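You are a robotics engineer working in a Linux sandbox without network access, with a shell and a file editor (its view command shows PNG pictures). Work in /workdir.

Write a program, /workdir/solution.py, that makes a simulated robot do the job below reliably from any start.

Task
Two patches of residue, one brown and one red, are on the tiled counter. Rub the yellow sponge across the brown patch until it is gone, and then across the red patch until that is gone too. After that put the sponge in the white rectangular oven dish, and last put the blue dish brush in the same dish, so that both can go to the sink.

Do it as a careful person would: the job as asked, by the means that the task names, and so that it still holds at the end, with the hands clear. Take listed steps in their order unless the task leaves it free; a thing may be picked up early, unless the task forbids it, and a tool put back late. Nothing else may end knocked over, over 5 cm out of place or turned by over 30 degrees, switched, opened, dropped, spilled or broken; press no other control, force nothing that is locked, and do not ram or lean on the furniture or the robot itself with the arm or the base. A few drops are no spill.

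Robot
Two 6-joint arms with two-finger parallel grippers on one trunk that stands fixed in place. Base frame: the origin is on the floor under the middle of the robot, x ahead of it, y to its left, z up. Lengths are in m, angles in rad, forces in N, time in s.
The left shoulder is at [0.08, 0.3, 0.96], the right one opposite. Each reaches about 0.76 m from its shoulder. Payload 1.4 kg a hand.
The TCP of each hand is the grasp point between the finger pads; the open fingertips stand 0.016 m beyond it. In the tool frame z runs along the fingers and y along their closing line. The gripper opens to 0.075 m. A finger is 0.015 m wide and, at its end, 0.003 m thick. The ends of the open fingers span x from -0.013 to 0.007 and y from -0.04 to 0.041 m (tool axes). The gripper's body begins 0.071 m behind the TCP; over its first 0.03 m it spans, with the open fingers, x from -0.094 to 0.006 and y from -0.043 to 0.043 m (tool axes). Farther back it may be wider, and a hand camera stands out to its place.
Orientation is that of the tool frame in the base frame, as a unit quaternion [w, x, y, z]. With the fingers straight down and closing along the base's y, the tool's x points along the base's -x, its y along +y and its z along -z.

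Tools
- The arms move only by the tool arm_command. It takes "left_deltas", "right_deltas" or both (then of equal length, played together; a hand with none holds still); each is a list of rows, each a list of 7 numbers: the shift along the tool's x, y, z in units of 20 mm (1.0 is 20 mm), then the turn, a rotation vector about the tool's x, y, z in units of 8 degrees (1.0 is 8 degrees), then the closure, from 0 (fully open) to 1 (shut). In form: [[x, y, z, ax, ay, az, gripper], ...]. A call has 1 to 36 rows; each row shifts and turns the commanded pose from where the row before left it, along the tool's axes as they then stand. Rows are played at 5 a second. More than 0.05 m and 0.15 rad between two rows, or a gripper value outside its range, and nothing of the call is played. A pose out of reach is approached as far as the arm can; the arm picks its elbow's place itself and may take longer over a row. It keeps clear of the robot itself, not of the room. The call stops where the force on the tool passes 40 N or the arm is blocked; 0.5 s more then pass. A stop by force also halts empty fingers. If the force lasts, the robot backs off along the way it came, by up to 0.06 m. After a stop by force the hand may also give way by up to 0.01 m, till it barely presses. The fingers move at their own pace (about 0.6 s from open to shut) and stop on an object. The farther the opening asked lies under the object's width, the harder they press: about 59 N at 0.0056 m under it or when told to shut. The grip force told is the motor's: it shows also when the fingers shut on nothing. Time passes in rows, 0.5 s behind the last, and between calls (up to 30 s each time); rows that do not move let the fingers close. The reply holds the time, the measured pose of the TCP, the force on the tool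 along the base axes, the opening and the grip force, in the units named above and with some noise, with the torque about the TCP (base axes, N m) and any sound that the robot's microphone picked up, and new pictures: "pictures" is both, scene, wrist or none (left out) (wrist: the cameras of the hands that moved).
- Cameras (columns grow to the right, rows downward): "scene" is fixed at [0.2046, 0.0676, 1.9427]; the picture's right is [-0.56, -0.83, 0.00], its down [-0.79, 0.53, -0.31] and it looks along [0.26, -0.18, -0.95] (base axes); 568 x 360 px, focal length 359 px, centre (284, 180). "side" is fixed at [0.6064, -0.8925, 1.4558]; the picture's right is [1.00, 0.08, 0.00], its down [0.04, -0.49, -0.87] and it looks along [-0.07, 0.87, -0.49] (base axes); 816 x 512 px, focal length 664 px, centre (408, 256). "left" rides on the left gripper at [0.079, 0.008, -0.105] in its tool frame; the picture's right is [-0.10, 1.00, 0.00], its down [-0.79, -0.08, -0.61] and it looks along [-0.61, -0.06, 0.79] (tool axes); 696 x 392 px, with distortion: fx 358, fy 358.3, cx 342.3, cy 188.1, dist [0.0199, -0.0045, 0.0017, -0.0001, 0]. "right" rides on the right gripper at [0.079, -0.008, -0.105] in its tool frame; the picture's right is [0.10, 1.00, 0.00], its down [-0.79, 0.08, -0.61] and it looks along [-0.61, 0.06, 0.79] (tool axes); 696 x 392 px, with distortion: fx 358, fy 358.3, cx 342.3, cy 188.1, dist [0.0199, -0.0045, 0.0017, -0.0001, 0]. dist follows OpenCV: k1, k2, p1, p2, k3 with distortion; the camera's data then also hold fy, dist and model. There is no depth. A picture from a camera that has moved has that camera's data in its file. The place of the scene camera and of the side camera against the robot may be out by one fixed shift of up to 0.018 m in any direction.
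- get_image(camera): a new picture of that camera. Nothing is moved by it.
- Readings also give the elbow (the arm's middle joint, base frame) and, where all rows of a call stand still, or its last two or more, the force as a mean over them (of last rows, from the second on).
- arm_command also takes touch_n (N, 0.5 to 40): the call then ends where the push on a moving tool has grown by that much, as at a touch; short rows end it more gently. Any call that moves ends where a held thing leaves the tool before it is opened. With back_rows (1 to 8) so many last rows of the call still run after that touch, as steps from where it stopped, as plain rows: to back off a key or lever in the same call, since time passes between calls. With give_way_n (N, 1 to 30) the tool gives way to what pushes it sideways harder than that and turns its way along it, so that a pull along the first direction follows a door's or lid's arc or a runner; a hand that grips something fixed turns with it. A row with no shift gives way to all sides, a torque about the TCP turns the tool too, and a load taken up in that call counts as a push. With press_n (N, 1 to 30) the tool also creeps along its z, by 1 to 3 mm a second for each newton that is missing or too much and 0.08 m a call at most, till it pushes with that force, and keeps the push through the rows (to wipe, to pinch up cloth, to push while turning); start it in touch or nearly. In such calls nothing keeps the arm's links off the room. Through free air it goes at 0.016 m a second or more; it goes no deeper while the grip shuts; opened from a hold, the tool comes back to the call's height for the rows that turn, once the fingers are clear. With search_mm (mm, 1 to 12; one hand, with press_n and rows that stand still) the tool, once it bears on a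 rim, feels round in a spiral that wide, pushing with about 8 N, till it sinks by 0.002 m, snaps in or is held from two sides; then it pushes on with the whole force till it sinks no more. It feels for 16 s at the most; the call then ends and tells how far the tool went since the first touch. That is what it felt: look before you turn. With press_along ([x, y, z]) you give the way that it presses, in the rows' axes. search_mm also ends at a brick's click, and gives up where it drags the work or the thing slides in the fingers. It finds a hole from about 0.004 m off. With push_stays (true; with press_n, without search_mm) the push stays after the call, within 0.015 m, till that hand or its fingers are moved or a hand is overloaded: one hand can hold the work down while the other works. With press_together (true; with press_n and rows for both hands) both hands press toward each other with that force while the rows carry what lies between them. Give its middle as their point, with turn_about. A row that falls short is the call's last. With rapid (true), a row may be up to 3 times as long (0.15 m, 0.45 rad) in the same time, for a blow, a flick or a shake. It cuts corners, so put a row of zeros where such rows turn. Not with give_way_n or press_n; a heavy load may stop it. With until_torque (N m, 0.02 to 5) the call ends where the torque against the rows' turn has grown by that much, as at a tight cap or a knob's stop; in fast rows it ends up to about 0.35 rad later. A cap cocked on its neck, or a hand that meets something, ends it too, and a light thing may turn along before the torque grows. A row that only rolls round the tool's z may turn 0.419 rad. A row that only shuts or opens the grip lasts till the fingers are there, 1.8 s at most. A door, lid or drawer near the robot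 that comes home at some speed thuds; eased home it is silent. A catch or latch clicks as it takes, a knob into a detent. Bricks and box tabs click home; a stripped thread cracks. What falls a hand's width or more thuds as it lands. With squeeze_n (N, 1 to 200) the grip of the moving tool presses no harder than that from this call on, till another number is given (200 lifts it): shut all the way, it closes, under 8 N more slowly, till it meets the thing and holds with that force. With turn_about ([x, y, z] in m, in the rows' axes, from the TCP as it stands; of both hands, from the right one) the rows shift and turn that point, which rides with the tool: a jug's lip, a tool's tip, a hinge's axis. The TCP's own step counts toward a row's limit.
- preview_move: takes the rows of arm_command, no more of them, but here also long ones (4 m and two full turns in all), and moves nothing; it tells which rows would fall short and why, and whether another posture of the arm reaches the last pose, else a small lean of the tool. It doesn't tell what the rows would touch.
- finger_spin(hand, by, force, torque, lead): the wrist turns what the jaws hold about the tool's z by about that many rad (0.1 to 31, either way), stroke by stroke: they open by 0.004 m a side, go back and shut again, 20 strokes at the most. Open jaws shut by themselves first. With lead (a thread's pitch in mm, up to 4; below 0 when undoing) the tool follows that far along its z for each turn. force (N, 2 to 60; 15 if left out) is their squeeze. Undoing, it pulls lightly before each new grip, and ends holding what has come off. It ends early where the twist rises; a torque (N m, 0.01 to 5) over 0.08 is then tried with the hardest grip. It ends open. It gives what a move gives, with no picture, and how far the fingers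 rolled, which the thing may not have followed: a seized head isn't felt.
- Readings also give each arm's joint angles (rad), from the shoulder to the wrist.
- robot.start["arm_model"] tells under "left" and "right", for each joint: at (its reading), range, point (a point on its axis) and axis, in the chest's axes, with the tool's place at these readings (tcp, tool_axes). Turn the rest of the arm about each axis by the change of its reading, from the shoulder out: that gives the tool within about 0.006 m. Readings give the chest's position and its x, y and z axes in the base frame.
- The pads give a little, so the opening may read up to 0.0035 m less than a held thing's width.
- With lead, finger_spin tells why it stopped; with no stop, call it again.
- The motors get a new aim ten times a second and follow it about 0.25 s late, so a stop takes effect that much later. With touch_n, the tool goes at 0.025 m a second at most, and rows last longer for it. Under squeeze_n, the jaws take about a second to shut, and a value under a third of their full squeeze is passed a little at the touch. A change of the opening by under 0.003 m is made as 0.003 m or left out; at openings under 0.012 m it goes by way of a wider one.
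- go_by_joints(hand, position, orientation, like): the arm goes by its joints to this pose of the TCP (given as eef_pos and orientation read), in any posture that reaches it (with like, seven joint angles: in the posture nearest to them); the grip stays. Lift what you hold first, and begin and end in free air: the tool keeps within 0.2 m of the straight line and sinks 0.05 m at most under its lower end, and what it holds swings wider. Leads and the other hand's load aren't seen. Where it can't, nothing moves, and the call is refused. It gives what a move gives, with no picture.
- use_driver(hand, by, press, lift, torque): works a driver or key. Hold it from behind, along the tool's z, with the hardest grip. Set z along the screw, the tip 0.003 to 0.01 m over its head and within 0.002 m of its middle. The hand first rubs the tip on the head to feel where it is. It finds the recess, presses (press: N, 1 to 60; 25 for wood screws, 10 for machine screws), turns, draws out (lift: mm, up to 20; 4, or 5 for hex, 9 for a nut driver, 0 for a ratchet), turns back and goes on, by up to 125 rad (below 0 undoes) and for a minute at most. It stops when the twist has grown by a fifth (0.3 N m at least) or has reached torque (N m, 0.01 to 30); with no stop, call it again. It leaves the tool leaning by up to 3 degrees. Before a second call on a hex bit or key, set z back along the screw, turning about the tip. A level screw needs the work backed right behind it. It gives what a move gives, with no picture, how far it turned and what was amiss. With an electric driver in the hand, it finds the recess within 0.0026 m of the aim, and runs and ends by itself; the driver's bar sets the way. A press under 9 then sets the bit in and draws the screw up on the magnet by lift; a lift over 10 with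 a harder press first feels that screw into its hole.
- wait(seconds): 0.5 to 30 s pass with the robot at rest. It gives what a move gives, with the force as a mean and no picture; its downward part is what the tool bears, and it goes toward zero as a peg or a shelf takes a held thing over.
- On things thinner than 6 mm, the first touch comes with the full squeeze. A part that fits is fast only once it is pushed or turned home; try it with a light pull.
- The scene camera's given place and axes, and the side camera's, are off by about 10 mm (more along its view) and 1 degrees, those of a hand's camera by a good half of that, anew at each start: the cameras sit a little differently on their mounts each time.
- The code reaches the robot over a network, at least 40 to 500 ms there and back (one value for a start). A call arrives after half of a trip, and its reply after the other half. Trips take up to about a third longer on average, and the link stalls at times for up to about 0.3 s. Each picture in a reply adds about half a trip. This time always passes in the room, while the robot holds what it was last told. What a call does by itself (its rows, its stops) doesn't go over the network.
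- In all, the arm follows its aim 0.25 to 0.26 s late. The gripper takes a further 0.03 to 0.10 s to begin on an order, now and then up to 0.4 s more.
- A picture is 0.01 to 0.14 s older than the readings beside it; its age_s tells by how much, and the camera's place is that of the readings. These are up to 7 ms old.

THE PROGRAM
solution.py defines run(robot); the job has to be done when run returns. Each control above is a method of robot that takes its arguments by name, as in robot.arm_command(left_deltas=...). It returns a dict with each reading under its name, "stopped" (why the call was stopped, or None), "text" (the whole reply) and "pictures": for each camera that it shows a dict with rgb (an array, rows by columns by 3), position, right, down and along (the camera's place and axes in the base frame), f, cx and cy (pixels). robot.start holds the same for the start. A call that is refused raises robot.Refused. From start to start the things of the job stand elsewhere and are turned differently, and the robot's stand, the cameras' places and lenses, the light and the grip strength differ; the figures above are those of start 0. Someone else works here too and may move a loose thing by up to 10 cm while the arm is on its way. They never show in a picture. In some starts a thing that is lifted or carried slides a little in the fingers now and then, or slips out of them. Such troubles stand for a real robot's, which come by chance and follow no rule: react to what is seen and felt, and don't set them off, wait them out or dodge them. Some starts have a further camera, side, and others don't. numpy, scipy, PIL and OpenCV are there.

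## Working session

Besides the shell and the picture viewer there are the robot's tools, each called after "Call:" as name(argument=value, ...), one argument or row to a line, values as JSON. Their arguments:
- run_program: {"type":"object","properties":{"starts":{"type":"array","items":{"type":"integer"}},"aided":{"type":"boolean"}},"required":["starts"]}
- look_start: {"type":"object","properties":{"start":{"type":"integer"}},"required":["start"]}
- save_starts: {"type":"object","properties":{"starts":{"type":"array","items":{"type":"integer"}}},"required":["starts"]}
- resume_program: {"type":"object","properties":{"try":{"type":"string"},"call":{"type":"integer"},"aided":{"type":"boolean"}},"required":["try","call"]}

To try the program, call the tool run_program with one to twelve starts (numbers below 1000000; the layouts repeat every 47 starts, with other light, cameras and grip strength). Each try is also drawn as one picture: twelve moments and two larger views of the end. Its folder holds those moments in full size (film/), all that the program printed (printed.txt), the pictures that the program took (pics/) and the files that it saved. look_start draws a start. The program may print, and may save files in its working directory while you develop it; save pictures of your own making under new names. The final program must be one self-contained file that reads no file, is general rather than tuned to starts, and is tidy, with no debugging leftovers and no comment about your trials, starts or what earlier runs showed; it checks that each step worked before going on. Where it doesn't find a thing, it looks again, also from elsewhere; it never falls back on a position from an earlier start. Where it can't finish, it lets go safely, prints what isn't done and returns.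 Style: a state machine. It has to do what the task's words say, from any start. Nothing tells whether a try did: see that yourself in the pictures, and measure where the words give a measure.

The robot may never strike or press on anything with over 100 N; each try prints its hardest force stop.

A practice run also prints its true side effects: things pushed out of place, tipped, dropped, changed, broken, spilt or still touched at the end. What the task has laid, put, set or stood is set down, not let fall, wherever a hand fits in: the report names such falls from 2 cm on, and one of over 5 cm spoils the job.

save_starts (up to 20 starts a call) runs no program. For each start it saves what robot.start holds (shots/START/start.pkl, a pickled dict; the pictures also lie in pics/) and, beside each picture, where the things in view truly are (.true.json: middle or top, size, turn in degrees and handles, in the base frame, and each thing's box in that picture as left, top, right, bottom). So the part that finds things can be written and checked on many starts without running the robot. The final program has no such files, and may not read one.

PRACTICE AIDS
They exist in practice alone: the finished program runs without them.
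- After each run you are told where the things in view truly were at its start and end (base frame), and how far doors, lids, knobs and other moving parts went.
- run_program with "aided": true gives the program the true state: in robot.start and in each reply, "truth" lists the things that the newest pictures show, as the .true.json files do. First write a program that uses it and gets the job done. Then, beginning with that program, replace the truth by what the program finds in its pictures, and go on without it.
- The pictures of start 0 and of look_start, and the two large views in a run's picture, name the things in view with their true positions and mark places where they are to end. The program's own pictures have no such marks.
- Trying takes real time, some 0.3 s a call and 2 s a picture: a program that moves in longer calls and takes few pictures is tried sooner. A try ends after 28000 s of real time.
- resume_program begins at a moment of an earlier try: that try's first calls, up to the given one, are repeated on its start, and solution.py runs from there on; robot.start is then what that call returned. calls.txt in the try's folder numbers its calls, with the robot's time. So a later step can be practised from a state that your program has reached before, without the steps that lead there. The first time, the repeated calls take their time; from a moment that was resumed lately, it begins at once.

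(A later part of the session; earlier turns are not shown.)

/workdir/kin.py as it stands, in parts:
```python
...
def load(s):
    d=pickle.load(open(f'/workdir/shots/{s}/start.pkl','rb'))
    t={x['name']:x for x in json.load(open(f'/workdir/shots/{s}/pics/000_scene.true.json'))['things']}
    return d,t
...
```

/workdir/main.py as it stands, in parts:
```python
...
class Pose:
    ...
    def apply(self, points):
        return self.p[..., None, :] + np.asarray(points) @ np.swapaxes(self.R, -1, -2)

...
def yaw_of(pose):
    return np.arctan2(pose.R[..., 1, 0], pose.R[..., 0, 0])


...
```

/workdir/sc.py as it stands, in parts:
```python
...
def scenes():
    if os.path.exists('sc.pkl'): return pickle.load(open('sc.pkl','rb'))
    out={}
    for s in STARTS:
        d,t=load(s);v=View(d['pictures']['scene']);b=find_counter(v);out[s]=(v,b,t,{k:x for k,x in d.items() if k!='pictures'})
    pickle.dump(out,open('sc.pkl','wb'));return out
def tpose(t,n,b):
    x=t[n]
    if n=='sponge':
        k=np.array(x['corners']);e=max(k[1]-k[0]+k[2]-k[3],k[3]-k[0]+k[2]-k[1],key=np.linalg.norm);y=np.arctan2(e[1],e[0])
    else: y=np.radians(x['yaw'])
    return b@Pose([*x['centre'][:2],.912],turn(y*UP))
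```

```bash
cd /workdir && cat src/d_plan.py
```

```text
# --------------------------------------------------------------------------
# Planning
#
# A hold is the hand's pose in the frame of the thing that it grips. Each plan is
# the cheapest of many candidates; a cost of 1 is a noticeable inconvenience.
# --------------------------------------------------------------------------

Plan = namedtuple("Plan", "cost arm angles hold thing opening", defaults=(None,) * 5)
NO_PLAN = Plan(np.inf)
REGRASP_COST = 3.0


def cheapest(plans):
    return min(plans, key=lambda plan: plan.cost, default=NO_PLAN)


def short_of(value, wanted, least):
    """0 from the wanted value up, 1 at the least bearable one."""
    return (np.maximum(wanted - value, 0) / (wanted - least)) ** 2


def joint_gap(level, upright):
    """Distance from a solid, given the distances from its sides and from its top."""
    return np.hypot(np.maximum(level, 0), np.maximum(upright, 0)) + np.minimum(np.maximum(level, upright), 0)


class Ground:
    """The counter and what is on it, as far as it is known."""

    def __init__(self):
        self.dish, self.things, self.patches = None, {}, {}
        self.grid = level_grid([0.25, 0.0], 0.9, 0.005, 0.03)
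        self.clutter = np.ones(self.grid.shape[:2], np.float32)

    def hulls(self):
        hulls = [thing.hull for thing in self.things.values()]
        if self.dish is not None:
            hulls.append(self.dish.apply(block(np.append(2 * DISH_HALF + [0.03, 0], DISH_HEIGHT))))
        return hulls

    def map_clutter(self, view):
        """Note how far each place is from the dark things that are no part of the job."""
        dark = tidy(colours(view)[2] < -0.7, 5) & view.usable
        for points in self.hulls() + list(self.patches.values()):
            dark &= ~view.outline(points, 5)
        taken = (view.sample(dark.astype(np.float32), self.grid) > 0.5) & (self.grid[..., 0] > 0.02)
        self.clutter = 0.005 * cv2.distanceTransform((~taken).astype(np.uint8), cv2.DIST_L2, 3).clip(0, 200)

    def rim_gap(self, points):
        """Level distance from the dish's outline; below 0 is over the dish."""
        if self.dish is None:
            return np.ones(points.shape[:-1])
        return rectangle_gap(self.dish.local(points), DISH_HALF, DISH_CORNER)

    def floor(self, points):
        return np.where(self.rim_gap(points) < 0, DISH_FLOOR, 0.0)

    def under(self, flat):
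        return flat.shifted(self.floor(flat.p) * UP)

    def walls_before(self, view, place):
        """The pixels in which a wall of the dish may hide a thing that lies at a place."""
        at_rim, at_floor = (self.rim_gap(view.on_level(view.pixels, level)) for level in (DISH_HEIGHT, 0.0))
        return (at_rim > -0.008) & (at_floor < 0) if self.rim_gap(place) < 0 else (at_rim < 0.004) & (at_floor > 0)

    def gap(self, points, without=None):
        """Distance of points from everything but the counter and one of the things."""
        z = points[..., 2]
        cell = np.clip(((points - self.grid[0, 0])[..., :2] / 0.005).round().astype(int), 0, len(self.grid) - 1)
        gap = joint_gap(self.clutter[cell[..., 0], cell[..., 1]], z - 0.06) + 0.002
        if self.dish is not None:
            out = self.rim_gap(points)
            wall = np.maximum(np.interp(z, DISH_WALL[1], DISH_WALL[0]) - out, out)
            handles = np.maximum(rectangle_gap(self.dish.local(points), DISH_HANDLES_HALF, 0.015), -out)
            gap = np.minimum(gap, joint_gap(np.minimum(wall, handles), z - DISH_HEIGHT))
        for name, thing in self.things.items():
            if name != without:
                gap = np.minimum(gap, self.thing_gap(thing, points))
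        return gap

    @staticmethod
    def thing_gap(thing, points):
        local = thing.pose.local(points)
        if thing.size is not None:
            return joint_gap(rectangle_gap(local, thing.size[:2] / 2, 0.005), local[..., 2] - thing.size[2])
        along = np.clip(local[..., 0], BRUSH_SPINE[0, 0], BRUSH_SPINE[0, -1])
        height, radius = (np.interp(along, BRUSH_SPINE[0], row) for row in BRUSH_SPINE[1:])
        level = np.hypot(local[..., 0] - along, local[..., 1]) - np.where(along > 0.075, 0.025, radius)
        return joint_gap(level, local[..., 2] - height - radius)

    def clearance(self, poses, beads, without=None):
        """For each pose, how near some balls come to the things around and to the floor."""
        points = poses.apply(beads[:, :3])
        return ((self.gap(points, without) - beads[:, 3]).min(-1),
                (points[..., 2] - self.floor(points) - beads[:, 3]).min(-1))

    def rest(self, flat, beads):
        """How a long thing comes to rest at some level poses, on the counter, the dish or the sponge."""
        points, radius = flat.apply(beads[:, :3]), beads[:, 3]
        out = self.rim_gap(points)
        top = np.where(out < radius / 2, np.interp(out + radius / 2, *DISH_WALL), 0.0)
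        if "sponge" in self.things:
            sponge = self.things["sponge"]
            on_sponge = rectangle_gap(sponge.pose.local(points), sponge.size[:2] / 2, 0.005) < radius / 2
            top = np.maximum(top, on_sponge * (sponge.pose.p[2] + sponge.size[2]))
        pitches = np.linspace(-0.4, 0.4, 41)
        needed = (top + radius - beads[:, 2])[:, None] + pitches[:, None] * beads[:, 0]
        best = needed.max(-1).argmin(1)
        return flat @ Pose(needed.max(-1).min(1)[:, None] * UP, turn(pitches[best, None] * [0, 1, 0]))

    def spares_red(self, poses, sponge):
        """For each pose, whether the sponge keeps off the red patch while the brown one is still there."""
        if "brown" not in self.patches:
            return np.ones(len(poses.p), bool)
        return rectangle_gap(poses.inverse().apply(self.patches["red"][::5]), sponge.size[:2] / 2, 0.005).min(1) > 0.025

    def holds(self, thing):
        """True if a thing lies down inside the dish."""
        beads = thing.beads
        points = thing.pose.apply(beads[:, :3])
        return bool((self.rim_gap(points) + beads[:, 3] / 2 < 0).all() and points[:, 2].mean() < DISH_HEIGHT)


def strain(arm, hands, opening, ground, without):
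    """The cost of some hand poses by reach and clearance, and their postures."""
    angles = arm.joints(hands)
    room = arm.room(angles)
    able = room > 0.03
    cost = np.full(len(room), np.inf)
    if able.any():
        finger_gap, _ = ground.clearance(hands[able], finger_beads(opening), without)
        body_gap = np.minimum(*ground.clearance(hands[able], BODY_BEADS))
        tight = short_of(finger_gap, 0.012, 0.004) + short_of(body_gap, 0.02, 0.008)
        cost[able] = np.where((finger_gap > -0.003) & (body_gap > 0.002), tight, np.inf)
    return cost + short_of(room, 0.3, 0.08), angles


def grasps(arm, thing, name, ground, leans, offsets, rolls, opening):
    """Ways to grip a thing across its long axis, cheapest first. Their thing faces the hand's way."""
    back, lean, offset, roll = combinations([0, np.pi], np.radians(leans), offsets, np.radians(rolls))
    R = hand_axes(back, lean, roll)
    tips = (finger_points(opening)[:, :4].reshape(-1, 3) @ np.swapaxes(R, 1, 2))
    if thing.size is None:
        height = np.interp(offset, *BRUSH_SPINE[:2])
        lowest = thing.pose.apply(np.column_stack([offset, 0 * offset, height + tips[..., 2].min(1)]))
        height = height + np.maximum(0, 0.003 + ground.floor(lowest) - lowest[:, 2])
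        place = np.column_stack([offset, 0 * offset, height])
        awkward = ((offset + 0.01) / 0.06) ** 2 + (roll / 0.2) ** 2
    else:
        place = (offset[:, None] * heading(back) - 0.6 * tips.mean(1)) * [1, 1, 0]
        place[:, 2] = 0.005 - tips[..., 2].min(1)
        awkward = (offset / 0.015) ** 2 + (roll / 0.1) ** 2
    holds = Pose(place, R)
    cost, angles = strain(arm, thing.pose @ holds, opening, ground, name)
    cost = cost + awkward + 0.5 * (lean / 0.7) ** 2
    facing = lying(0, 0, back if thing.size is not None else 0 * back)
    return [Plan(cost[i], arm, angles[i], facing[i].inverse() @ holds[i], Thing(thing.pose @ facing[i], thing.size), opening)
            for i in np.argsort(cost) if np.isfinite(cost[i])]


def sponge_grasps(arm, sponge, ground, rolls=(-4, 0, 4)):
    opening = min(FULL_OPENING, sponge.size[1] + 0.025)
    return grasps(arm, sponge, "sponge", ground, np.arange(0, 50, 3), [0, -0.01], rolls, opening)


def brush_grasps(arm, brush, ground):
    offsets = np.arange(-0.085, 0.07, 0.015)
    return grasps(arm, brush, "brush", ground, np.arange(0, 52, 3), offsets, [-24, -16, -8, 0, 8, 16, 24], 0.048)


def plan_strokes(arm, hold, sponge, stain, ground):
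    """Lanes that rub all of a stain with a margin. The plan's thing holds the sponge's poses in turn."""
    middle, plans = (stain.min(0) + stain.max(0)) / 2, []
    for yaw in np.radians(np.arange(0, 360, 10)):
        frame = lying(middle[0], middle[1], yaw)
        along, across = abs(frame.local(stain)).max(0)[:2]
        along, across = max(0.025, along + 0.002), max(0.008, across + 0.02 - 0.4 * sponge.size[1])
        lanes = np.linspace(-across, across, int(np.ceil(2 * across / (0.4 * sponge.size[1]))) + 1)
        turns = [[way * along * end, lane, 0] for lane, way in zip(lanes, np.resize([1, -1], len(lanes)))
                 for end in (-1, 1)]
        places = frame.shifted(frame.apply(turns) - frame.p)
        cost, angles = strain(arm, places @ hold, 0.75 * sponge.size[1], ground, "sponge")
        if np.isfinite(cost.max()):
            gap = ground.clearance(places, sponge.beads, "sponge")[0].min()
            depth = np.ptp(places.apply(block(sponge.size))[..., 0])
            cost = cost.max() + min(3, short_of(gap, 0.01, -0.005)) + 0.2 * angles[0, 5] ** 2 + (depth / 0.25) ** 4
            plans.append(Plan(cost, arm, angles[0], hold, Thing(places, sponge.size)))
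    return cheapest(plans)


def plan_laying(arm, hold, thing, name, places, cost, opening, ground, tips):
    """Lay a held thing at the best of some places, tipped along its length if that helps."""
    index, tip = combinations(np.arange(len(cost)), np.radians(tips))
    beads = thing.beads
    tipped = Pose(np.zeros((len(tip), 3)), turn(tip[:, None] * [0, 1, 0]))
    lift = (beads[:, 3] - tipped.apply(beads[:, :3])[..., 2]).max(1)
    places = places[index] @ tipped.shifted(lift[:, None] * UP)
    effort, angles = strain(arm, places @ hold, opening, ground, name)
    cost = cost[index] + effort + (lift / 0.009) ** 2
    best = cost.argmin()
    return Plan(cost[best], arm, angles[best], hold, Thing(places[best], thing.size), opening)


def plan_sponge_in_dish(arm, hold, sponge, ground):
    """Against a long side of the dish, best the one away from the brush, so that room is left for that."""
    brush_side = np.sign(ground.dish.local(ground.things["brush"].pose.p)[1])
    yaw, along, side, gap = combinations(np.radians(np.arange(0, 360, 10)), np.linspace(-1, 1, 9), [-1, 1],
                                         [0.002, 0.012, 0.025, 0.045])
    cover = (abs(heading(yaw)[:, :2]) * sponge.size[0] + abs(heading(yaw)[:, 1::-1]) * sponge.size[1]) / 2
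    free = DISH_FLOOR_HALF - cover
    places = ground.dish @ lying(along * (free[:, 0] - 0.004), side * (free[:, 1] - gap), yaw, DISH_FLOOR)
    cost = short_of(2 * free[:, 1] - gap, 0.1, 0.05) + 0.3 * (1 - abs(along)) + 1.0 * (side == brush_side)
    near = arm.room(arm.joints(places @ hold @ Pose([0, 0, -0.06], np.eye(3)))) > -0.3
    if not near.any():
        return NO_PLAN
    opening = min(FULL_OPENING, sponge.size[1] + 0.008)
    return plan_laying(arm, hold, sponge, "sponge", places[near], cost[near], opening, ground, [-24, -16, -8, 0, 10])


def brush_places(ground):
    """Where the brush can lie in the dish, and the cost of each place."""
    x, y, yaw, back = combinations(np.linspace(-0.02, 0.02, 5), np.linspace(-0.06, 0.06, 13),
                                   np.radians(np.arange(-40, 41, 5)), [0, np.pi])
    flat, beads = ground.dish @ lying(x, y, yaw + back), Thing(None, None).beads
    points = flat.apply(beads[:, :3])
    margin = -(ground.rim_gap(points) + beads[:, 3]).max(1)
    places = ground.rest(flat, beads)
    cost = short_of(margin, 0.034, 0.018) + ((places.p[:, 2] - DISH_FLOOR) / 0.012) ** 2
    if "sponge" in ground.things:
        gap = (ground.thing_gap(ground.things["sponge"], points) - beads[:, 3]).min(1)
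        cost = cost + np.minimum(short_of(gap, 0.012, 0.0), 2)
    keep = np.flatnonzero(margin > 0.012)
    keep = keep[np.argsort(cost[keep])[:300]]
    return places[keep], cost[keep]


def plan_brush_in_dish(arm, hold, brush, ground, places):
    return plan_laying(arm, hold, brush, "brush", *places, 0.04, ground, [-12, -6, 0, 6, 12])


def plan_draw(arm, sponge, goal, ground):
    """Press the fingertips on the sponge and draw it to a goal. The plan's thing holds its poses in turn."""
    path = chain(sponge.pose, line(sponge.pose, goal, 0.012))
    gaps = ground.clearance(path, sponge.beads, "sponge")[0]
    if gaps.min() < min(gaps[0], 0.005) - 0.004 or not ground.spares_red(path, sponge).all():
        return NO_PLAN
    yaw, lean = combinations(np.radians(np.arange(0, 360, 15)), np.radians(np.arange(10, 54, 4)))
    R = hand_axes(yaw, lean)
    holds = Pose((sponge.size[2] - 0.005) * UP - R @ [0.004, 0, 0.016], R)
    samples = np.linspace(0, len(path.p) - 1, 4).astype(int)
    strains = [strain(arm, path[i] @ holds, 0.035, ground, "sponge") for i in samples]
    cost = np.max([cost for cost, _ in strains], 0) + 0.3 * (lean / 0.7) ** 2
    best = cost.argmin()
    return Plan(cost[best], arm, strains[0][1][best], holds[best], Thing(path, sponge.size), 0.035)


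def plan_next(arm, hold, sponge, task, ground):
    """A plan for one task of the held sponge: a patch's colour or "dish"."""
    if task == "dish":
        return plan_sponge_in_dish(arm, hold, sponge, ground)
    return plan_strokes(arm, hold, sponge, ground.patches[task], ground)


def outlook(arm, hold, sponge, tasks, ground):
    """What the sponge's tasks will cost with a hold; those that it can't do need a new grasp."""
    costs = [plan_next(arm, hold, sponge, task, ground).cost for task in tasks]
    return min(costs[0], 3 * REGRASP_COST) + sum(min(cost, REGRASP_COST) for cost in costs[1:])


def choose_sponge_grasp(arms, sponge, tasks, ground):
    best, outlooks = NO_PLAN, {}
    for arm in arms:
        for plan in sponge_grasps(arm, sponge, ground):
            if plan.cost < best.cost:
                kind = (arm.side, round(plan.hold.R[0, 2], 3), round(plan.hold.p[0], 2))
                if kind not in outlooks:
                    outlooks[kind] = outlook(arm, plan.hold, plan.thing, tasks, ground)
                best = cheapest([best, plan._replace(cost=plan.cost + outlooks[kind])])
    return best


def choose_brush_grasp(arms, brush, ground):
    best, places = NO_PLAN, brush_places(ground)
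    for arm in arms:
        for plan in brush_grasps(arm, brush, ground)[:250]:
            if plan.cost < best.cost:
                laying = plan_brush_in_dish(arm, plan.hold, brush, ground, places)
                best = cheapest([best, plan._replace(cost=plan.cost + laying.cost)])
    return best


def sponge_spots(arms, sponge, tasks, ground):
    """Free places on the front row of tiles, and what the sponge's tasks will cost from each."""
    x, y, yaw = combinations(np.arange(0.05, 0.15, 0.03), sponge.pose.p[1] + np.arange(-0.24, 0.25, 0.03),
                             np.radians(np.arange(0, 180, 12)))
    spots = lying(x, y, yaw)
    spots = spots[(ground.clearance(spots, sponge.beads, "sponge")[0] > 0.02) & (ground.rim_gap(spots.p) > 0)
                  & ground.spares_red(spots, sponge)]
    both_ways, cost = chain(spots, spots @ lying(0, 0, np.pi)), np.full(len(spots.p), np.inf)
    for arm in arms:
        for lean in np.radians(np.arange(12, 49, 6)):
            R = hand_axes(0.0, lean)
            hold = Pose((0.005 - (R @ FINGER[0])[2]) * UP, R)
            effort = strain(arm, both_ways @ hold, FULL_OPENING, ground, "sponge")[0].reshape(2, -1).min(0)
            if np.isfinite(effort).any():
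                cost = np.minimum(cost, effort + 0.5 * (lean / 0.7) ** 2 + outlook(arm, hold, sponge, tasks, ground))
    return both_ways, np.tile(cost, 2)


def choose_draw(arms, sponge, tasks, ground):
    spots, cost = sponge_spots(arms, sponge, tasks, ground)
    way = np.linalg.norm(spots.p - sponge.pose.p, axis=1) / 0.1 + 0.4 * abs(wrap(yaw_of(spots) - yaw_of(sponge.pose)))
    plans = [(plan_draw(arm, sponge, spots[i], ground), cost[i] + way[i])
             for i in np.argsort(cost + way)[:40] if np.isfinite(cost[i]) for arm in arms]
    return cheapest(plan._replace(cost=plan.cost + after) for plan, after in plans)
```

```bash
cd /workdir && cat dev.py sc.py t19.py build.sh; ls; ls runs
```

```text
import pickle,numpy as np
np.set_printoptions(precision=4,suppress=True,linewidth=220)
class Logged:
    def __init__(s,robot):
        s.r=robot;s.start=robot.start;s.Refused=robot.Refused;s.log=[('start',{},robot.start)];s.last=robot.start
    def __getattr__(s,n):
        f=getattr(s.r,n)
        def g(**k):
            r=f(**k);s.log.append((n,k,r));s.last=r
            if r.get('stopped'): print('   [call %d stopped: %s]'%(len(s.log)-1,r['stopped']))
            for l in r['text'].split('\n'):
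                if 'out of reach' in l or 'sound' in l or 'heard' in l: print('   [call %d: %s]'%(len(s.log)-1,l))
            return r
        return g
    def save(s): pickle.dump(s.log,open('log.pkl','wb'))
    def truth(s,name):
        for n,k,r in reversed(s.log):
            for t in r.get('truth',[]):
                if t['name']==name: return t
from main import *
from kin import load,STARTS
import pickle,os
def scenes():
    if os.path.exists('sc.pkl'): return pickle.load(open('sc.pkl','rb'))
    out={}
    for s in STARTS:
        d,t=load(s);v=View(d['pictures']['scene']);b=find_counter(v);out[s]=(v,b,t,{k:x for k,x in d.items() if k!='pictures'})
    pickle.dump(out,open('sc.pkl','wb'));return out
def tpose(t,n,b):
    x=t[n]
    if n=='sponge':
        k=np.array(x['corners']);e=max(k[1]-k[0]+k[2]-k[3],k[3]-k[0]+k[2]-k[1],key=np.linalg.norm);y=np.arctan2(e[1],e[0])
    else: y=np.radians(x['yaw'])
    return b@Pose([*x['centre'][:2],.912],turn(y*UP))
from sc import *
import time,sys
np.set_printoptions(precision=0,suppress=True,linewidth=200)
S=scenes()
def world(s):
    v,b,t,d=S[s];dd,_=load(s)
    class Rb: start=dd
    v.pixels=np.moveaxis(np.indices(v.usable.shape)[::-1],0,-1).astype(float)
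    arms=[Arm(Rb,h,b) for h in('left','right')]
    v.usable[:]=True
    for a in arms:
        for l in a.limbs(a.angles): v.usable&=~v.outline(l,2)
    g=Ground();g.dish=find_dish(v)
    sp=find_sponge(v,g);T=tpose(t,'sponge',b);off=sp.pose.p-T.p;off[2]=0
    TD=tpose(t,'oven dish',b).shifted(off);TD.p[2]=0
    note=''
    if g.dish is None or np.linalg.norm(g.dish.p-TD.p)>.02: note+='DISH ';g.dish=TD
    g.things['sponge']=sp;br=find_brush(v,g);TB=tpose(t,'dish brush',b).shifted(off);TB.p[2]=0
    if br is None or br.distance(Thing(TB,None))>.02: note+='BRUSH ';br=Thing(TB,None)
    g.things['brush']=br
    v.usable[:]=True
    g.patches={c:find_patch(v,c,sp.pose.p) for c in('brown','red')}
    for a in arms:
        for l in a.limbs(a.angles): v.usable&=~v.outline(l,2)
    g.map_clutter(v)
    return g,[a for a in arms if a.foot[0]>-.55],note
def desc(p): 
    if p.arm is None: return 'NONE'
    return '%s %.1f l%.0f r%.0f o%.0f'%(p.arm.side[0],p.cost,np.degrees(np.arctan2(np.hypot(*p.hold.R[[0],2]) if 0 else abs(p.hold.R[0,2]),-p.hold.R[2,2])),np.degrees(np.arcsin(p.hold.R[2,1])),p.hold.p[0]*1000)
def sim(g,arms):
    tasks=['brown','red','dish'];o='';held=None
    for it in range(12):
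        sp=g.things['sponge']
        if not tasks: break
        if held is None:
            p=choose_sponge_grasp(arms,sp,tasks,g);o+=' G['+desc(p)+']'
            if p.cost>4:
                dr=choose_draw(arms,sp,tasks,g)
                if dr.cost+.5<p.cost: o+=' DRAW[%s]'%desc(dr);g.things['sponge']=Thing(dr.thing.pose[-1],sp.size);continue
            if p.arm is None: return o+' FAIL'
            held=p;continue
        p=plan_next(held.arm,held.hold,sp,tasks[0],g);o+=' %s %.1f'%(tasks[0],p.cost)
        if p.cost>2.5:
            here=Thing(lying(*g.last,0),sp.size) if hasattr(g,'last') else sp
            spots,c=sponge_spots(arms,here,tasks,g);q=plan_laying(held.arm,held.hold,sp,'sponge',spots,c,.07,g,[0,-8])
            if q.cost+1.5<p.cost: o+=' ASIDE %.1f'%q.cost;g.things['sponge']=Thing(lying(*q.thing.pose.p[:2],yaw_of(q.thing.pose)),sp.size);held=None;continue
        if p.arm is None or not np.isfinite(p.cost): return o+' FAIL'
        t=tasks.pop(0)
        if t=='dish': g.things['sponge']=Thing(lying(*p.thing.pose.p[:2],yaw_of(p.thing.pose),DISH_FLOOR),sp.size);o+=str(g.dish.local(p.thing.pose.p)*1000)
        else: g.last=g.patches.pop(t).mean(0)[:2]
    p=choose_brush_grasp(arms,g.things['brush'],g);o+=' B['+desc(p)+']'
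    if p.arm: q=plan_brush_in_dish(p.arm,p.hold,p.thing,g,brush_places(g));o+=' %.1f%s'%(q.cost,g.dish.local(q.thing.pose.p)*1000)
    return o
if __name__=='__main__':
  for s in map(int,sys.argv[1:]):
    t0=time.time();g,arms,note=world(s);print(s,note,sim(g,arms),'%.0fs'%(time.time()-t0),flush=True)
cd /workdir; cat src/[0-9a-z]_*.py > main.py
__pycache__
build.sh
dev.py
kin.py
main.py
mont.py
o1.txt
o2.txt
obs.pkl
pics
rep.py
runs
sc.pkl
sc.py
shots
solution.py
src
start0
t1.py
t10.py
t11.py
t12.py
t13.py
t14.py
t15.py
t16.py
t17.py
t18.py
t19.py
t2.py
t3.py
t4.py
t5.py
t6.py
t7.py
t8.py
t9.py
v
004_start1
005_start0
005_start1
005_start21
005_start8
006_start0
006_start10
006_start41
007_start0
008_start0
009_start0
010_start0
011_start0
012_start17
012_start34
```

```bash
cd /workdir && cat solution.py | tail -120; cat runs/012_start17/printed.txt | head -60; cat rep.py mont.py
```

```text
import sys; sys.path.insert(0,'/workdir')
from main import *
from dev import *
d=np.radians
def run(robot):
    robot=Logged(robot)
    try: go(robot)
    finally: robot.save()
def show(a,robot,tag,want=None):
    P=a.pose;t=robot.truth('sponge');k=np.array(t['corners']);e=max(k[1]-k[0],k[3]-k[0],key=np.linalg.norm)
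    print(tag,'p',(P.p*1000).round(),'' if want is None else ((P.p-want.p)*1000).round(),'F',a.force.round(),'op',a.opening,a.grip_force,'sp',((np.array(t['centre'])-a.read.p)*1000).round(),'%.3f %.0f'%(t['top_z']-.912,np.degrees(np.arctan2(e[1],e[0]))%180))
def go(robot):
    sv=View(robot.start['pictures']['scene']);base=find_counter(sv)
    a=Arm(robot,'left',base)
    def mv(q,*x,**k):
        for i in range(3):
            if a.move(q,*x,**k): return
    if a.pose.p[2]<.1: a.follow(a.joints(line(a.pose,Pose([a.pose.p[0]-.01,a.pose.p[1],.11],hand_axes(0,d(8))),.03)))
    vs=[]
    for r,y,l,s in ((.33,0,12,0),(.37,-50,20,-.25),(.37,50,22,.1),(.42,-10,30,-.1)):
        P=Pose(a.foot+r*heading(s)+.12*UP,hand_axes(d(y),d(l)))
        a.move(a.joints(P));vs.append(a.snap())
    print(a.find_mount(vs),a.calibrate(vs))
    S=find_sponge(sv)[0][0]
    c=S.p;az=np.arctan2(*(c-a.foot)[1::-1]);dl=wrap(yaw_of(S)-az,np.pi);print(c,np.degrees(dl))
    def tip(p,yaw,lean,z): R=hand_axes(yaw,lean);return Pose(p*[1,1,0]+z*UP-R@[0.004,0,.016],R)
    y0=az+np.sign(dl)*d(15)
    lean=min(l for l in d(np.arange(10,50,2.)) if a.room(tip(c,y0,l,.02))>.25);print(np.degrees(lean))
    G=tip(c,y0,lean,.014)
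    a.grip(.035)
    a.move(a.raised(a.joints(G),.1));a.move(a.raised(a.joints(G),.04));a.register(a.snap())
    mv(a.joints(G),.008,pictures='wrist');show(a,robot,'press',G);robot.get_image(camera='side')
    b=min(find_patches(sv)['brown'],key=lambda p:np.linalg.norm(p.mean(0)-base.p)).mean(0)
    T=c+(b-c)*.6
    for k in (.5,1):
        H=tip(c+(T-c)*k,y0-np.sign(dl)*d(55)*k,lean,.014)
        a.follow(a.joints(line(a.pose,H,.012)),pictures='wrist');show(a,robot,'drag',H);robot.get_image(camera='side')
    mv(a.raised(a.angles,.05),pictures='both');show(a,robot,'up');robot.get_image(camera='side')
True True
[0.1838 0.1605 0.    ] -75.72258759988149
44.0
press p [180. 163.  44.] [ 3. -1. 16.] F [-8.  1.  1.] op 0.035 0.1 sp [  6.  -3. -38.] 0.033 88
drag p [143. 161.  46.] [12. -0. 18.] F [11. -4.  3.] op 0.035 0.1 sp [ 11.   4. -39.] 0.034 117
drag p [103. 158.  44.] [15. -1. 16.] F [-5.  4. -0.] op 0.035 0.0 sp [  9.   8. -35.] 0.034 145
up p [101. 160.  90.]  F [-0.  1. -1.] op 0.035 0.1 sp [ 11.   6. -81.] 0.032 145
from main import *
import pickle
from mont import mont
np.set_printoptions(precision=1,suppress=True,linewidth=200)
def replay(run,verbose=False):
    L=pickle.load(open(f'runs/{run}/log.pkl','rb'))
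    class Rb: start=L[0][2]
    sv=View(Rb.start['pictures']['scene']);base=find_counter(sv);out={};arms={}
    for h in('left','right'):
        a=arms[h]=Arm(Rb,h,base);vs=[]
        for i,(n,k,r) in enumerate(L[1:]):
            if n!='get_image' and h+'_eef_pos' in r: a.take(r)
            if h in r.get('pictures',{}):
                v=View(r['pictures'][h]);v.angles=a.inverse(a.read);v.opening=a.opening;v.i=i+1;vs.append(v)
        if len(vs)<3: continue
        ok=a.find_mount(vs[:4]);ok2=a.calibrate(vs[:4])
        m=[]
        for v in vs:
            p0=a.poses(v.angles);mm=a.register(v);m.append((round(mm),round(np.linalg.norm(v.hand.p-p0.p)*1000,1)))
        if verbose: print(run,h,ok,ok2,(a.mount.p-a.stated_mount.p)*1000,a.errors[:2]*1000,np.degrees(a.errors[2:9]),' '.join('%d:%.1f'%x for x in m))
        out[h]=vs
    return L,sv,arms,out
if __name__=='__main__':
    import sys
    for r in sys.argv[1:]: replay(r,True)
import sys,cv2,numpy as np
def mont(ims,cols,scale=1.0,labels=None):
    h=max(i.shape[0] for i in ims); w=max(i.shape[1] for i in ims)
    rows=(len(ims)+cols-1)//cols
    M=np.zeros((rows*h,cols*w,3),np.uint8)
    for k,i in enumerate(ims):
        i=i.copy()
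        if labels: cv2.putText(i,str(labels[k]),(5,20),0,0.7,(0,255,255),2)
        M[(k//cols)*h:(k//cols)*h+i.shape[0],(k%cols)*w:(k%cols)*w+i.shape[1]]=i
    if scale!=1: M=cv2.resize(M,None,fx=scale,fy=scale,interpolation=cv2.INTER_AREA if scale<1 else cv2.INTER_CUBIC)
    return M
if __name__=='__main__':
    out=sys.argv[1]; cols=int(sys.argv[2]); sc=float(sys.argv[3]); fs=sys.argv[4:]
    cv2.imwrite(out,mont([cv2.imread(f) for f in fs],cols,sc,[f.replace('shots/','').replace('pics/','').replace('.png','')[-24:] for f in fs]))
```

View /workdir/start0/pics/000_scene.png

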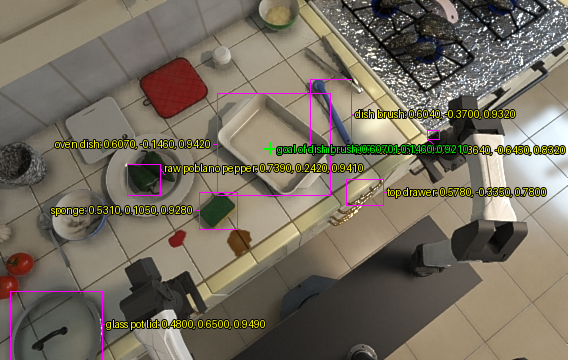

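View /workdir/start0/pics/000_side.png

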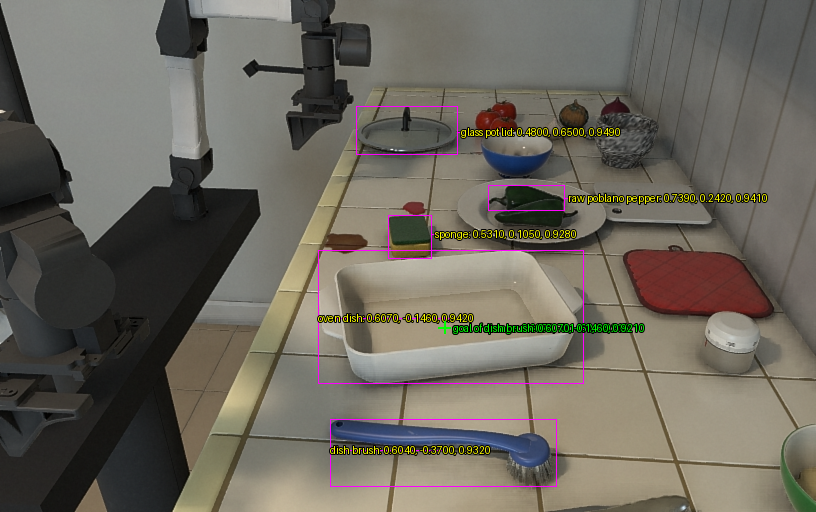

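```bash
cd /workdir && grep -h "stopped\|out of reach\|sound\|heard" runs/*/printed.txt | sed 's/call [0-9]*//' | sort | uniq -c | sort -rn | head; python3 - <<'E'
import pickle
L=pickle.load(open('runs/012_start17/log.pkl','rb'))
print(L[3][2]['text']); print(L[3][2].keys()); print(L[0][2].keys())
for t in L[0][2].get('truth',[]): print(t)
E
python3 - <<'E'
import sys; sys.path.insert(0,'/workdir')
from sc import *
np.set_printoptions(precision=2,suppress=True,linewidth=200)
S=scenes()
for s in range(47):
    v,b,t,d=S[s]
    f=b.apply([[.06,.3,0],[.06,-.3,0]])[:,:2]
    h=b.apply([d['left_eef_pos'],d['right_eef_pos']])
    print(s,'yaw%4.0f'%np.degrees(yaw_of(b)),f.ravel(),h.ravel(),'sp',tpose(t,'sponge',b).p[:2],'d',tpose(t,'oven dish',b).p[:2],'br',tpose(t,'dish brush',b).p[:2])
E
```

```text
      4    [ stopped: stopped in row 2 (left hand): the held thing left the tool; the commanded pose is now the measured one]
      1 {'stopped': None, 'text': 'left hand would fall short: row 1 (row 1: the arm is stretched; short by 0.03 m and 0.0 rad; no clear posture reaches the last pose from here; it does with the tool turned by [-0.07, -0.244, 0.0] rad about the base axes)', 'left hand would fall short': 'row 1 (row 1: the arm is stretched; short by 0.03 m and 0.0 rad; no clear posture reaches the last pose from here; it does with the tool turned by [-0.07, -0.244, 0.0] rad about the base axes)', 'truth': [{'name': 'sponge', 'centre': [0.605, 0.084, 0.945], 'corners': [[0.654, 0.083, 0.964], [0.565, 0.112, 0.963], [0.556, 0.084, 0.925], [0.644, 0.055, 0.926]], 'top_z': 0.977}, {'name': 'oven dish', 'centre': [0.6, -0.12, 0.942], 'size': [0.35, 0.22, 0.06], 'yaw': 0.0, 'tilt': 0, 'foot_top_z': [0.912, 0.972], 'handles': [[0.433, -0.12, 0.968], [0.767, -0.12, 0.968]]}, {'name':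 'dish brush', 'centre': [0.645, -0.297, 0.932], 'size': [0.25, 0.05, 0.039], 'yaw': 174.0, 'tilt': 0, 'foot_top_z': [0.912, 0.951], 'handles': [[0.71, -0.304, 0.925]]}, {'name': 'raw poblano pepper', 'centre': [0.805, 0.189, 0.942], 'size': [0.157, 0.062, 0.05], 'yaw': -170.0, 'tilt': 16, 'foot_top_z': [0.902, 0.982]}, {'name': 'dinner plate', 'centre': [0.795, 0.215, 0.924], 'size': [0.27, 0.266, 0.025], 'yaw': -90.0, 'tilt': 0, 'foot_top_z': [0.912, 0.937]}, {'name': 'raw poblano pepper', 'centre': [0.789, 0.242, 0.941], 'size': [0.15, 0.062, 0.048], 'yaw': 11.0, 'tilt': 11, 'foot_top_z': [0.91, 0.973]}, {'name': 'top drawer', 'centre': [0.628, -0.335, 0.78], 'handles': [[0.38, -0.335, 0.797]], 'moves': 'slides', 'axis': [-1.0, 0.0, 0.0], 'now': 0.0, 'shut_open': [0.0, 0.475]}, {'name': 'left front burner knob', 'centre': [0.414, -0.645, 0.832], 'handles': [[0.404, -0.645, 0.832]], 'moves': 'turns', 'axis': [-1.0, 0.0, 0.0], 'pivot': [0.427, -0.645, 0.832], 'now': 128.0, 'shut_open': [0.0, 170.0]}, {'name': 'second drawer', 'centre': [0.628, -0.335, 0.636], 'handles': [[0.38, -0.335, 0.653]], 'moves': 'slides', 'axis': [-1.0, 0.0, 0.0], 'now': 0.0, 'shut_open': [0.0, 0.475]}, {'name': 'cereal bowl', 'centre': [0.78, 0.435, 0.946], 'size': [0.15, 0.148, 0.068], 'yaw': -90.0, 'tilt': 0, 'foot_top_z': [0.912, 0.98]}], 'pictures': {}}
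      1 left hand out of reach, approached as far as the arm can: row 2 (row 2: the arm can't take that pose from this posture; short by 0.01 m and 0.0 rad)
      1 dict_keys(['stopped', 'text', 'time_s', 'left_eef_pos', 'left_orientation', 'left_contact_force', 'left_torque', 'left_opening', 'left_finger_force', 'left_joint angles', 'left_elbow', 'right_eef_pos', 'right_orientation', 'right_contact_force', 'right_torque', 'right_opening', 'right_finger_force', 'right_joint angles', 'right_elbow', "left joints allow a turn about the tool's z of", 'chest position', 'chest axes', 'truth', 'pictures'])
      1 dict_keys(['stopped', 'text', 'time_s', 'left_eef_pos', 'left_orientation', 'left_contact_force', 'left_mean force', 'left_torque', 'left_opening', 'left_finger_force', 'left_joint angles', 'left_elbow', 'right_eef_pos', 'right_orientation', 'right_contact_force', 'right_mean force', 'right_torque', 'right_opening', 'right_finger_force', 'right_joint angles', 'right_elbow', "left joints allow a turn about the tool's z of", 'chest position', 'chest axes', 'truth', 'pictures'])
      1 dict_keys(['stopped', 'text', 'taken', 'truth', 'pictures']) taken
      1    [: right hand out of reach, approached as far as the arm can: row 8 (row 8: joint 4 at its end (1 is at the shoulder); short by 0.01 m and 0.017 rad)]
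      1    [: right hand out of reach, approached as far as the arm can: row 1 (row 1: joint 4 at its end (1 is at the shoulder); short by 0.013 m and 0.017 rad)]
      1    [: right hand out of reach, approached as far as the arm can: row 1 (row 1: joint 4 at its end (1 is at the shoulder); short by 0.004 m and 0.0 rad)]
      1    [: left hand out of reach, approached as far as the arm can: row 9 (row 9: joint 4 at its end (1 is at the shoulder); short by 0.006 m and 0.052 rad)]
taken
dict_keys(['stopped', 'text', 'taken', 'truth', 'pictures'])
dict_keys(['stopped', 'text', 'time_s', 'left_eef_pos', 'left_orientation', 'left_contact_force', 'left_torque', 'left_opening', 'left_finger_force', 'left_joint angles', 'left_elbow', 'right_eef_pos', 'right_orientation', 'right_contact_force', 'right_torque', 'right_opening', 'right_finger_force', 'right_joint angles', 'right_elbow', 'chest position', 'chest axes', 'truth', 'pictures', 'arm_model'])
{'name': 'sponge', 'centre': [0.665, 0.15, 0.928], 'corners': [[0.694, 0.105, 0.929], [0.696, 0.194, 0.941], [0.636, 0.195, 0.915], [0.634, 0.106, 0.915]], 'top_z': 0.944}
{'name': 'oven dish', 'centre': [0.703, -0.057, 0.942], 'size': [0.35, 0.22, 0.06], 'yaw': 171.0, 'tilt': 0, 'foot_top_z': [0.912, 0.972], 'handles': [[0.868, -0.083, 0.968], [0.538, -0.031, 0.968]]}
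{'name': 'dish brush', 'centre': [0.551, -0.317, 0.932], 'size': [0.25, 0.05, 0.039], 'yaw': 165.0, 'tilt': 0, 'foot_top_z': [0.912, 0.951], 'handles': [[0.614, -0.333, 0.925]]}
{'name': 'top drawer', 'centre': [0.678, -0.285, 0.78], 'handles': [[0.43, -0.285, 0.797]], 'moves': 'slides', 'axis': [-1.0, 0.0, 0.0], 'now': 0.0, 'shut_open': [0.0, 0.475]}
{'name': 'right pan cupboard door', 'centre': [0.479, 0.185, 0.51], 'handles': [[0.43, 0.386, 0.747]], 'moves': 'turns', 'axis': [0.0, 0.0, 1.0], 'pivot': [0.47, -0.051, 0.509], 'now': 0.0, 'shut_open': [0.0, 108.0]}
{'name': 'left rear burner knob', 'centre': [0.464, -0.705, 0.832], 'handles': [[0.454, -0.705, 0.832]], 'moves': 'turns', 'axis': [-1.0, 0.0, 0.0], 'pivot': [0.477, -0.705, 0.832], 'now': 128.0, 'shut_open': [0.0, 170.0]}
{'name': 'second drawer', 'centre': [0.678, -0.285, 0.636], 'handles': [[0.43, -0.285, 0.653]], 'moves': 'slides', 'axis': [-1.0, 0.0, 0.0], 'now': 0.0, 'shut_open': [0.0, 0.475]}
0 yaw  -0 [-0.31  0.36 -0.32 -0.24] [-0.07  0.37  0.12 -0.14 -0.4   0.12] sp [0.16 0.17] d [ 0.23 -0.09] br [ 0.23 -0.31]
1 yaw  -0 [-0.38  0.34 -0.39 -0.26] [-0.14  0.34 -0.02 -0.14 -0.25 -0.03] sp [0.14 0.14] d [ 0.15 -0.08] br [ 0.2  -0.25]
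2 yaw  -0 [-0.37  0.35 -0.37 -0.25] [-0.12  0.35 -0.03 -0.12 -0.25 -0.03] sp [0.17 0.14] d [ 0.18 -0.03] br [ 0.21 -0.28]
3 yaw  -1 [-0.38  0.33 -0.39 -0.27] [-0.13  0.32 -0.03 -0.15 -0.22 -0.03] sp [0.15 0.18] d [ 0.17 -0.04] br [ 0.03 -0.31]
4 yaw   0 [-0.31  0.2  -0.31 -0.4 ] [-0.13  0.36  0.12 -0.13 -0.56  0.12] sp [ 0.18 -0.04] d [ 0.18 -0.22] br [ 0.18 -0.44]
5 yaw   1 [-0.4   0.41 -0.39 -0.19] [-0.16  0.42 -0.03 -0.15 -0.18 -0.03] sp [0.13 0.16] d [ 0.13 -0.04] br [ 0.1  -0.31]
6 yaw  45 [-0.65  0.22 -0.23 -0.2 ] [-0.48  0.4   0.12  0.01 -0.19  0.12] sp [0.15 0.03] d [ 0.17 -0.2 ] br [ 0.17 -0.38]
7 yaw  -1 [-0.33  0.32 -0.34 -0.28] [-0.08  0.32  0.12 -0.16 -0.44  0.12] sp [0.13 0.18] d [ 0.16 -0.05] br [ 0.23 -0.26]
8 yaw  -1 [-0.41  0.3  -0.42 -0.3 ] [-0.16  0.3  -0.03 -0.17 -0.3  -0.03] sp [0.16 0.17] d [ 0.2  -0.08] br [ 0.2  -0.32]
9 yaw  -0 [-0.37  0.38 -0.38 -0.22] [-0.12  0.38 -0.03 -0.13 -0.23 -0.03] sp [0.15 0.12] d [ 0.1  -0.05] br [ 0.19 -0.29]
10 yaw   0 [-0.3   0.37 -0.3  -0.23] [-0.06  0.37  0.12 -0.12 -0.39  0.12] sp [0.17 0.19] d [ 0.33 -0.05] br [ 0.19 -0.28]
11 yaw   0 [-0.34  0.31 -0.33 -0.29] [-0.09  0.31  0.12 -0.16 -0.46  0.12] sp [0.15 0.19] d [ 0.18 -0.07] br [ 0.17 -0.25]
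12 yaw   1 [-0.38  0.37 -0.37 -0.23] [-0.14  0.37 -0.02 -0.13 -0.23 -0.03] sp [0.15 0.19] d [ 0.16 -0.02] br [ 0.11 -0.23]
13 yaw   0 [-0.38  0.35 -0.38 -0.25] [-0.14  0.35 -0.03 -0.14 -0.25 -0.03] sp [0.16 0.18] d [ 0.1  -0.04] br [ 0.06 -0.29]
14 yaw  45 [-0.67  0.21 -0.24 -0.22] [-0.49  0.38  0.12 -0.   -0.21  0.12] sp [ 0.14 -0.02] d [ 0.18 -0.19] br [ 0.07 -0.46]
15 yaw  -0 [-0.38  0.41 -0.38 -0.19] [-0.13  0.41 -0.03 -0.14 -0.19 -0.03] sp [0.15 0.2 ] d [ 0.21 -0.05] br [ 0.13 -0.33]
16 yaw  -0 [-0.41  0.36 -0.41 -0.24] [-0.16  0.36 -0.03 -0.16 -0.24 -0.03] sp [0.17 0.18] d [ 0.16 -0.06] br [ 0.16 -0.28]
17 yaw  -1 [-0.4   0.32 -0.41 -0.28] [-0.16  0.32 -0.03 -0.16 -0.28 -0.03] sp [0.2  0.17] d [ 0.23 -0.04] br [ 0.08 -0.3 ]
18 yaw   0 [-0.3   0.34 -0.3  -0.26] [-0.06  0.35  0.12 -0.13 -0.42  0.12] sp [0.19 0.12] d [ 0.19 -0.08] br [ 0.25 -0.29]
19 yaw  -1 [-0.37  0.43 -0.39 -0.17] [-0.13  0.42 -0.03 -0.14 -0.18 -0.03] sp [0.15 0.19] d [ 0.2  -0.04] br [ 0.05 -0.31]
20 yaw   1 [-0.39  0.36 -0.38 -0.24] [-0.14  0.36 -0.03 -0.13 -0.24 -0.03] sp [0.15 0.16] d [ 0.16 -0.06] br [ 0.12 -0.33]
21 yaw   1 [-0.39  0.32 -0.39 -0.28] [-0.15  0.32 -0.02 -0.14 -0.28 -0.03] sp [0.14 0.18] d [ 0.25 -0.09] br [ 0.21 -0.27]
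22 yaw   0 [-0.43  0.35 -0.42 -0.25] [-0.18  0.35 -0.03 -0.18 -0.24 -0.03] sp [0.15 0.17] d [ 0.13 -0.06] br [ 0.05 -0.31]
23 yaw  -0 [-0.37  0.37 -0.37 -0.23] [-0.12  0.37 -0.03 -0.12 -0.24 -0.03] sp [0.15 0.13] d [ 0.16 -0.07] br [ 0.21 -0.29]
24 yaw   0 [-0.38  0.41 -0.38 -0.19] [-0.13  0.42 -0.03 -0.13 -0.19 -0.03] sp [0.15 0.16] d [ 0.19 -0.05] br [ 0.11 -0.34]
25 yaw  -0 [-0.43  0.3  -0.43 -0.3 ] [-0.18  0.3  -0.03 -0.19 -0.3  -0.03] sp [0.15 0.1 ] d [ 0.16 -0.08] br [ 0.18 -0.28]
26 yaw  -1 [-0.33  0.37 -0.34 -0.23] [-0.08  0.37  0.12 -0.16 -0.39  0.12] sp [0.15 0.17] d [ 0.11 -0.06] br [ 0.13 -0.34]
27 yaw   1 [-0.38  0.35 -0.38 -0.25] [-0.14  0.35 -0.03 -0.13 -0.25 -0.03] sp [0.15 0.11] d [ 0.14 -0.06] br [ 0.08 -0.28]
28 yaw  -0 [-0.36  0.39 -0.37 -0.21] [-0.12  0.39 -0.03 -0.12 -0.21 -0.03] sp [0.17 0.15] d [ 0.22 -0.08] br [ 0.23 -0.3 ]
29 yaw  -1 [-0.37  0.25 -0.38 -0.35] [-0.12  0.24 -0.03 -0.13 -0.35 -0.03] sp [0.17 0.19] d [ 0.12 -0.06] br [ 0.15 -0.34]
30 yaw  -1 [-0.42  0.31 -0.43 -0.29] [-0.17  0.3  -0.03 -0.18 -0.3  -0.03] sp [0.17 0.15] d [ 0.17 -0.07] br [ 0.15 -0.31]
31 yaw   1 [-0.41  0.35 -0.4  -0.25] [-0.16  0.35 -0.03 -0.15 -0.25 -0.03] sp [0.13 0.17] d [ 0.12 -0.04] br [ 0.07 -0.32]
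32 yaw   0 [-0.37  0.39 -0.37 -0.21] [-0.13  0.4  -0.03 -0.14 -0.28 -0.03] sp [0.17 0.17] d [ 0.09 -0.06] br [ 0.14 -0.3 ]
33 yaw   0 [-0.37  0.35 -0.37 -0.25] [-0.13  0.36 -0.03 -0.13 -0.25 -0.03] sp [0.18 0.11] d [ 0.17 -0.07] br [ 0.11 -0.25]
34 yaw  -0 [-0.41  0.31 -0.42 -0.29] [-0.17  0.31 -0.03 -0.17 -0.29 -0.03] sp [0.16 0.12] d [ 0.14 -0.1 ] br [ 0.07 -0.31]
35 yaw   0 [-0.38  0.41 -0.37 -0.19] [-0.13  0.41 -0.03 -0.13 -0.19 -0.03] sp [0.15 0.17] d [ 0.16 -0.06] br [ 0.16 -0.26]
36 yaw   0 [-0.35  0.35 -0.35 -0.25] [-0.11  0.35 -0.03 -0.11 -0.25 -0.03] sp [0.18 0.11] d [ 0.19 -0.07] br [ 0.26 -0.29]
37 yaw   1 [-0.36  0.39 -0.36 -0.21] [-0.11  0.39 -0.03 -0.11 -0.21 -0.03] sp [0.16 0.12] d [ 0.19 -0.06] br [ 0.13 -0.38]
38 yaw   0 [-0.37  0.3  -0.37 -0.3 ] [-0.13  0.3  -0.03 -0.13 -0.3  -0.03] sp [0.16 0.16] d [ 0.13 -0.04] br [ 0.09 -0.36]
39 yaw   0 [-0.36  0.36 -0.36 -0.24] [-0.11  0.36 -0.03 -0.11 -0.24 -0.03] sp [0.18 0.14] d [ 0.18 -0.05] br [ 0.1  -0.32]
40 yaw   0 [-0.37  0.34 -0.37 -0.26] [-0.13  0.34 -0.03 -0.13 -0.26 -0.03] sp [0.16 0.12] d [ 0.21 -0.09] br [ 0.15 -0.26]
41 yaw   1 [-0.33  0.34 -0.32 -0.26] [-0.08  0.35  0.12 -0.14 -0.42  0.12] sp [0.16 0.19] d [ 0.17 -0.09] br [ 0.2  -0.29]
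42 yaw   0 [-0.33  0.33 -0.32 -0.27] [-0.08  0.33  0.12 -0.15 -0.44  0.12] sp [0.16 0.19] d [ 0.23 -0.05] br [ 0.15 -0.33]
43 yaw  -1 [-0.3   0.41 -0.31 -0.19] [-0.06  0.4   0.12 -0.13 -0.36  0.12] sp [0.16 0.17] d [ 0.18 -0.07] br [ 0.18 -0.28]
44 yaw  45 [-0.64  0.21 -0.22 -0.22] [-0.47  0.38  0.12  0.02 -0.2   0.12] sp [0.19 0.04] d [ 0.18 -0.22] br [ 0.13 -0.39]
45 yaw  -1 [-0.43  0.32 -0.44 -0.28] [-0.19  0.31 -0.03 -0.2  -0.28 -0.03] sp [0.14 0.16] d [ 0.17 -0.07] br [ 0.13 -0.26]
46 yaw  44 [-0.66  0.31 -0.24 -0.12] [-0.48  0.48  0.12  0.   -0.11  0.12] sp [0.16 0.11] d [ 0.24 -0.09] br [ 0.18 -0.31]
```

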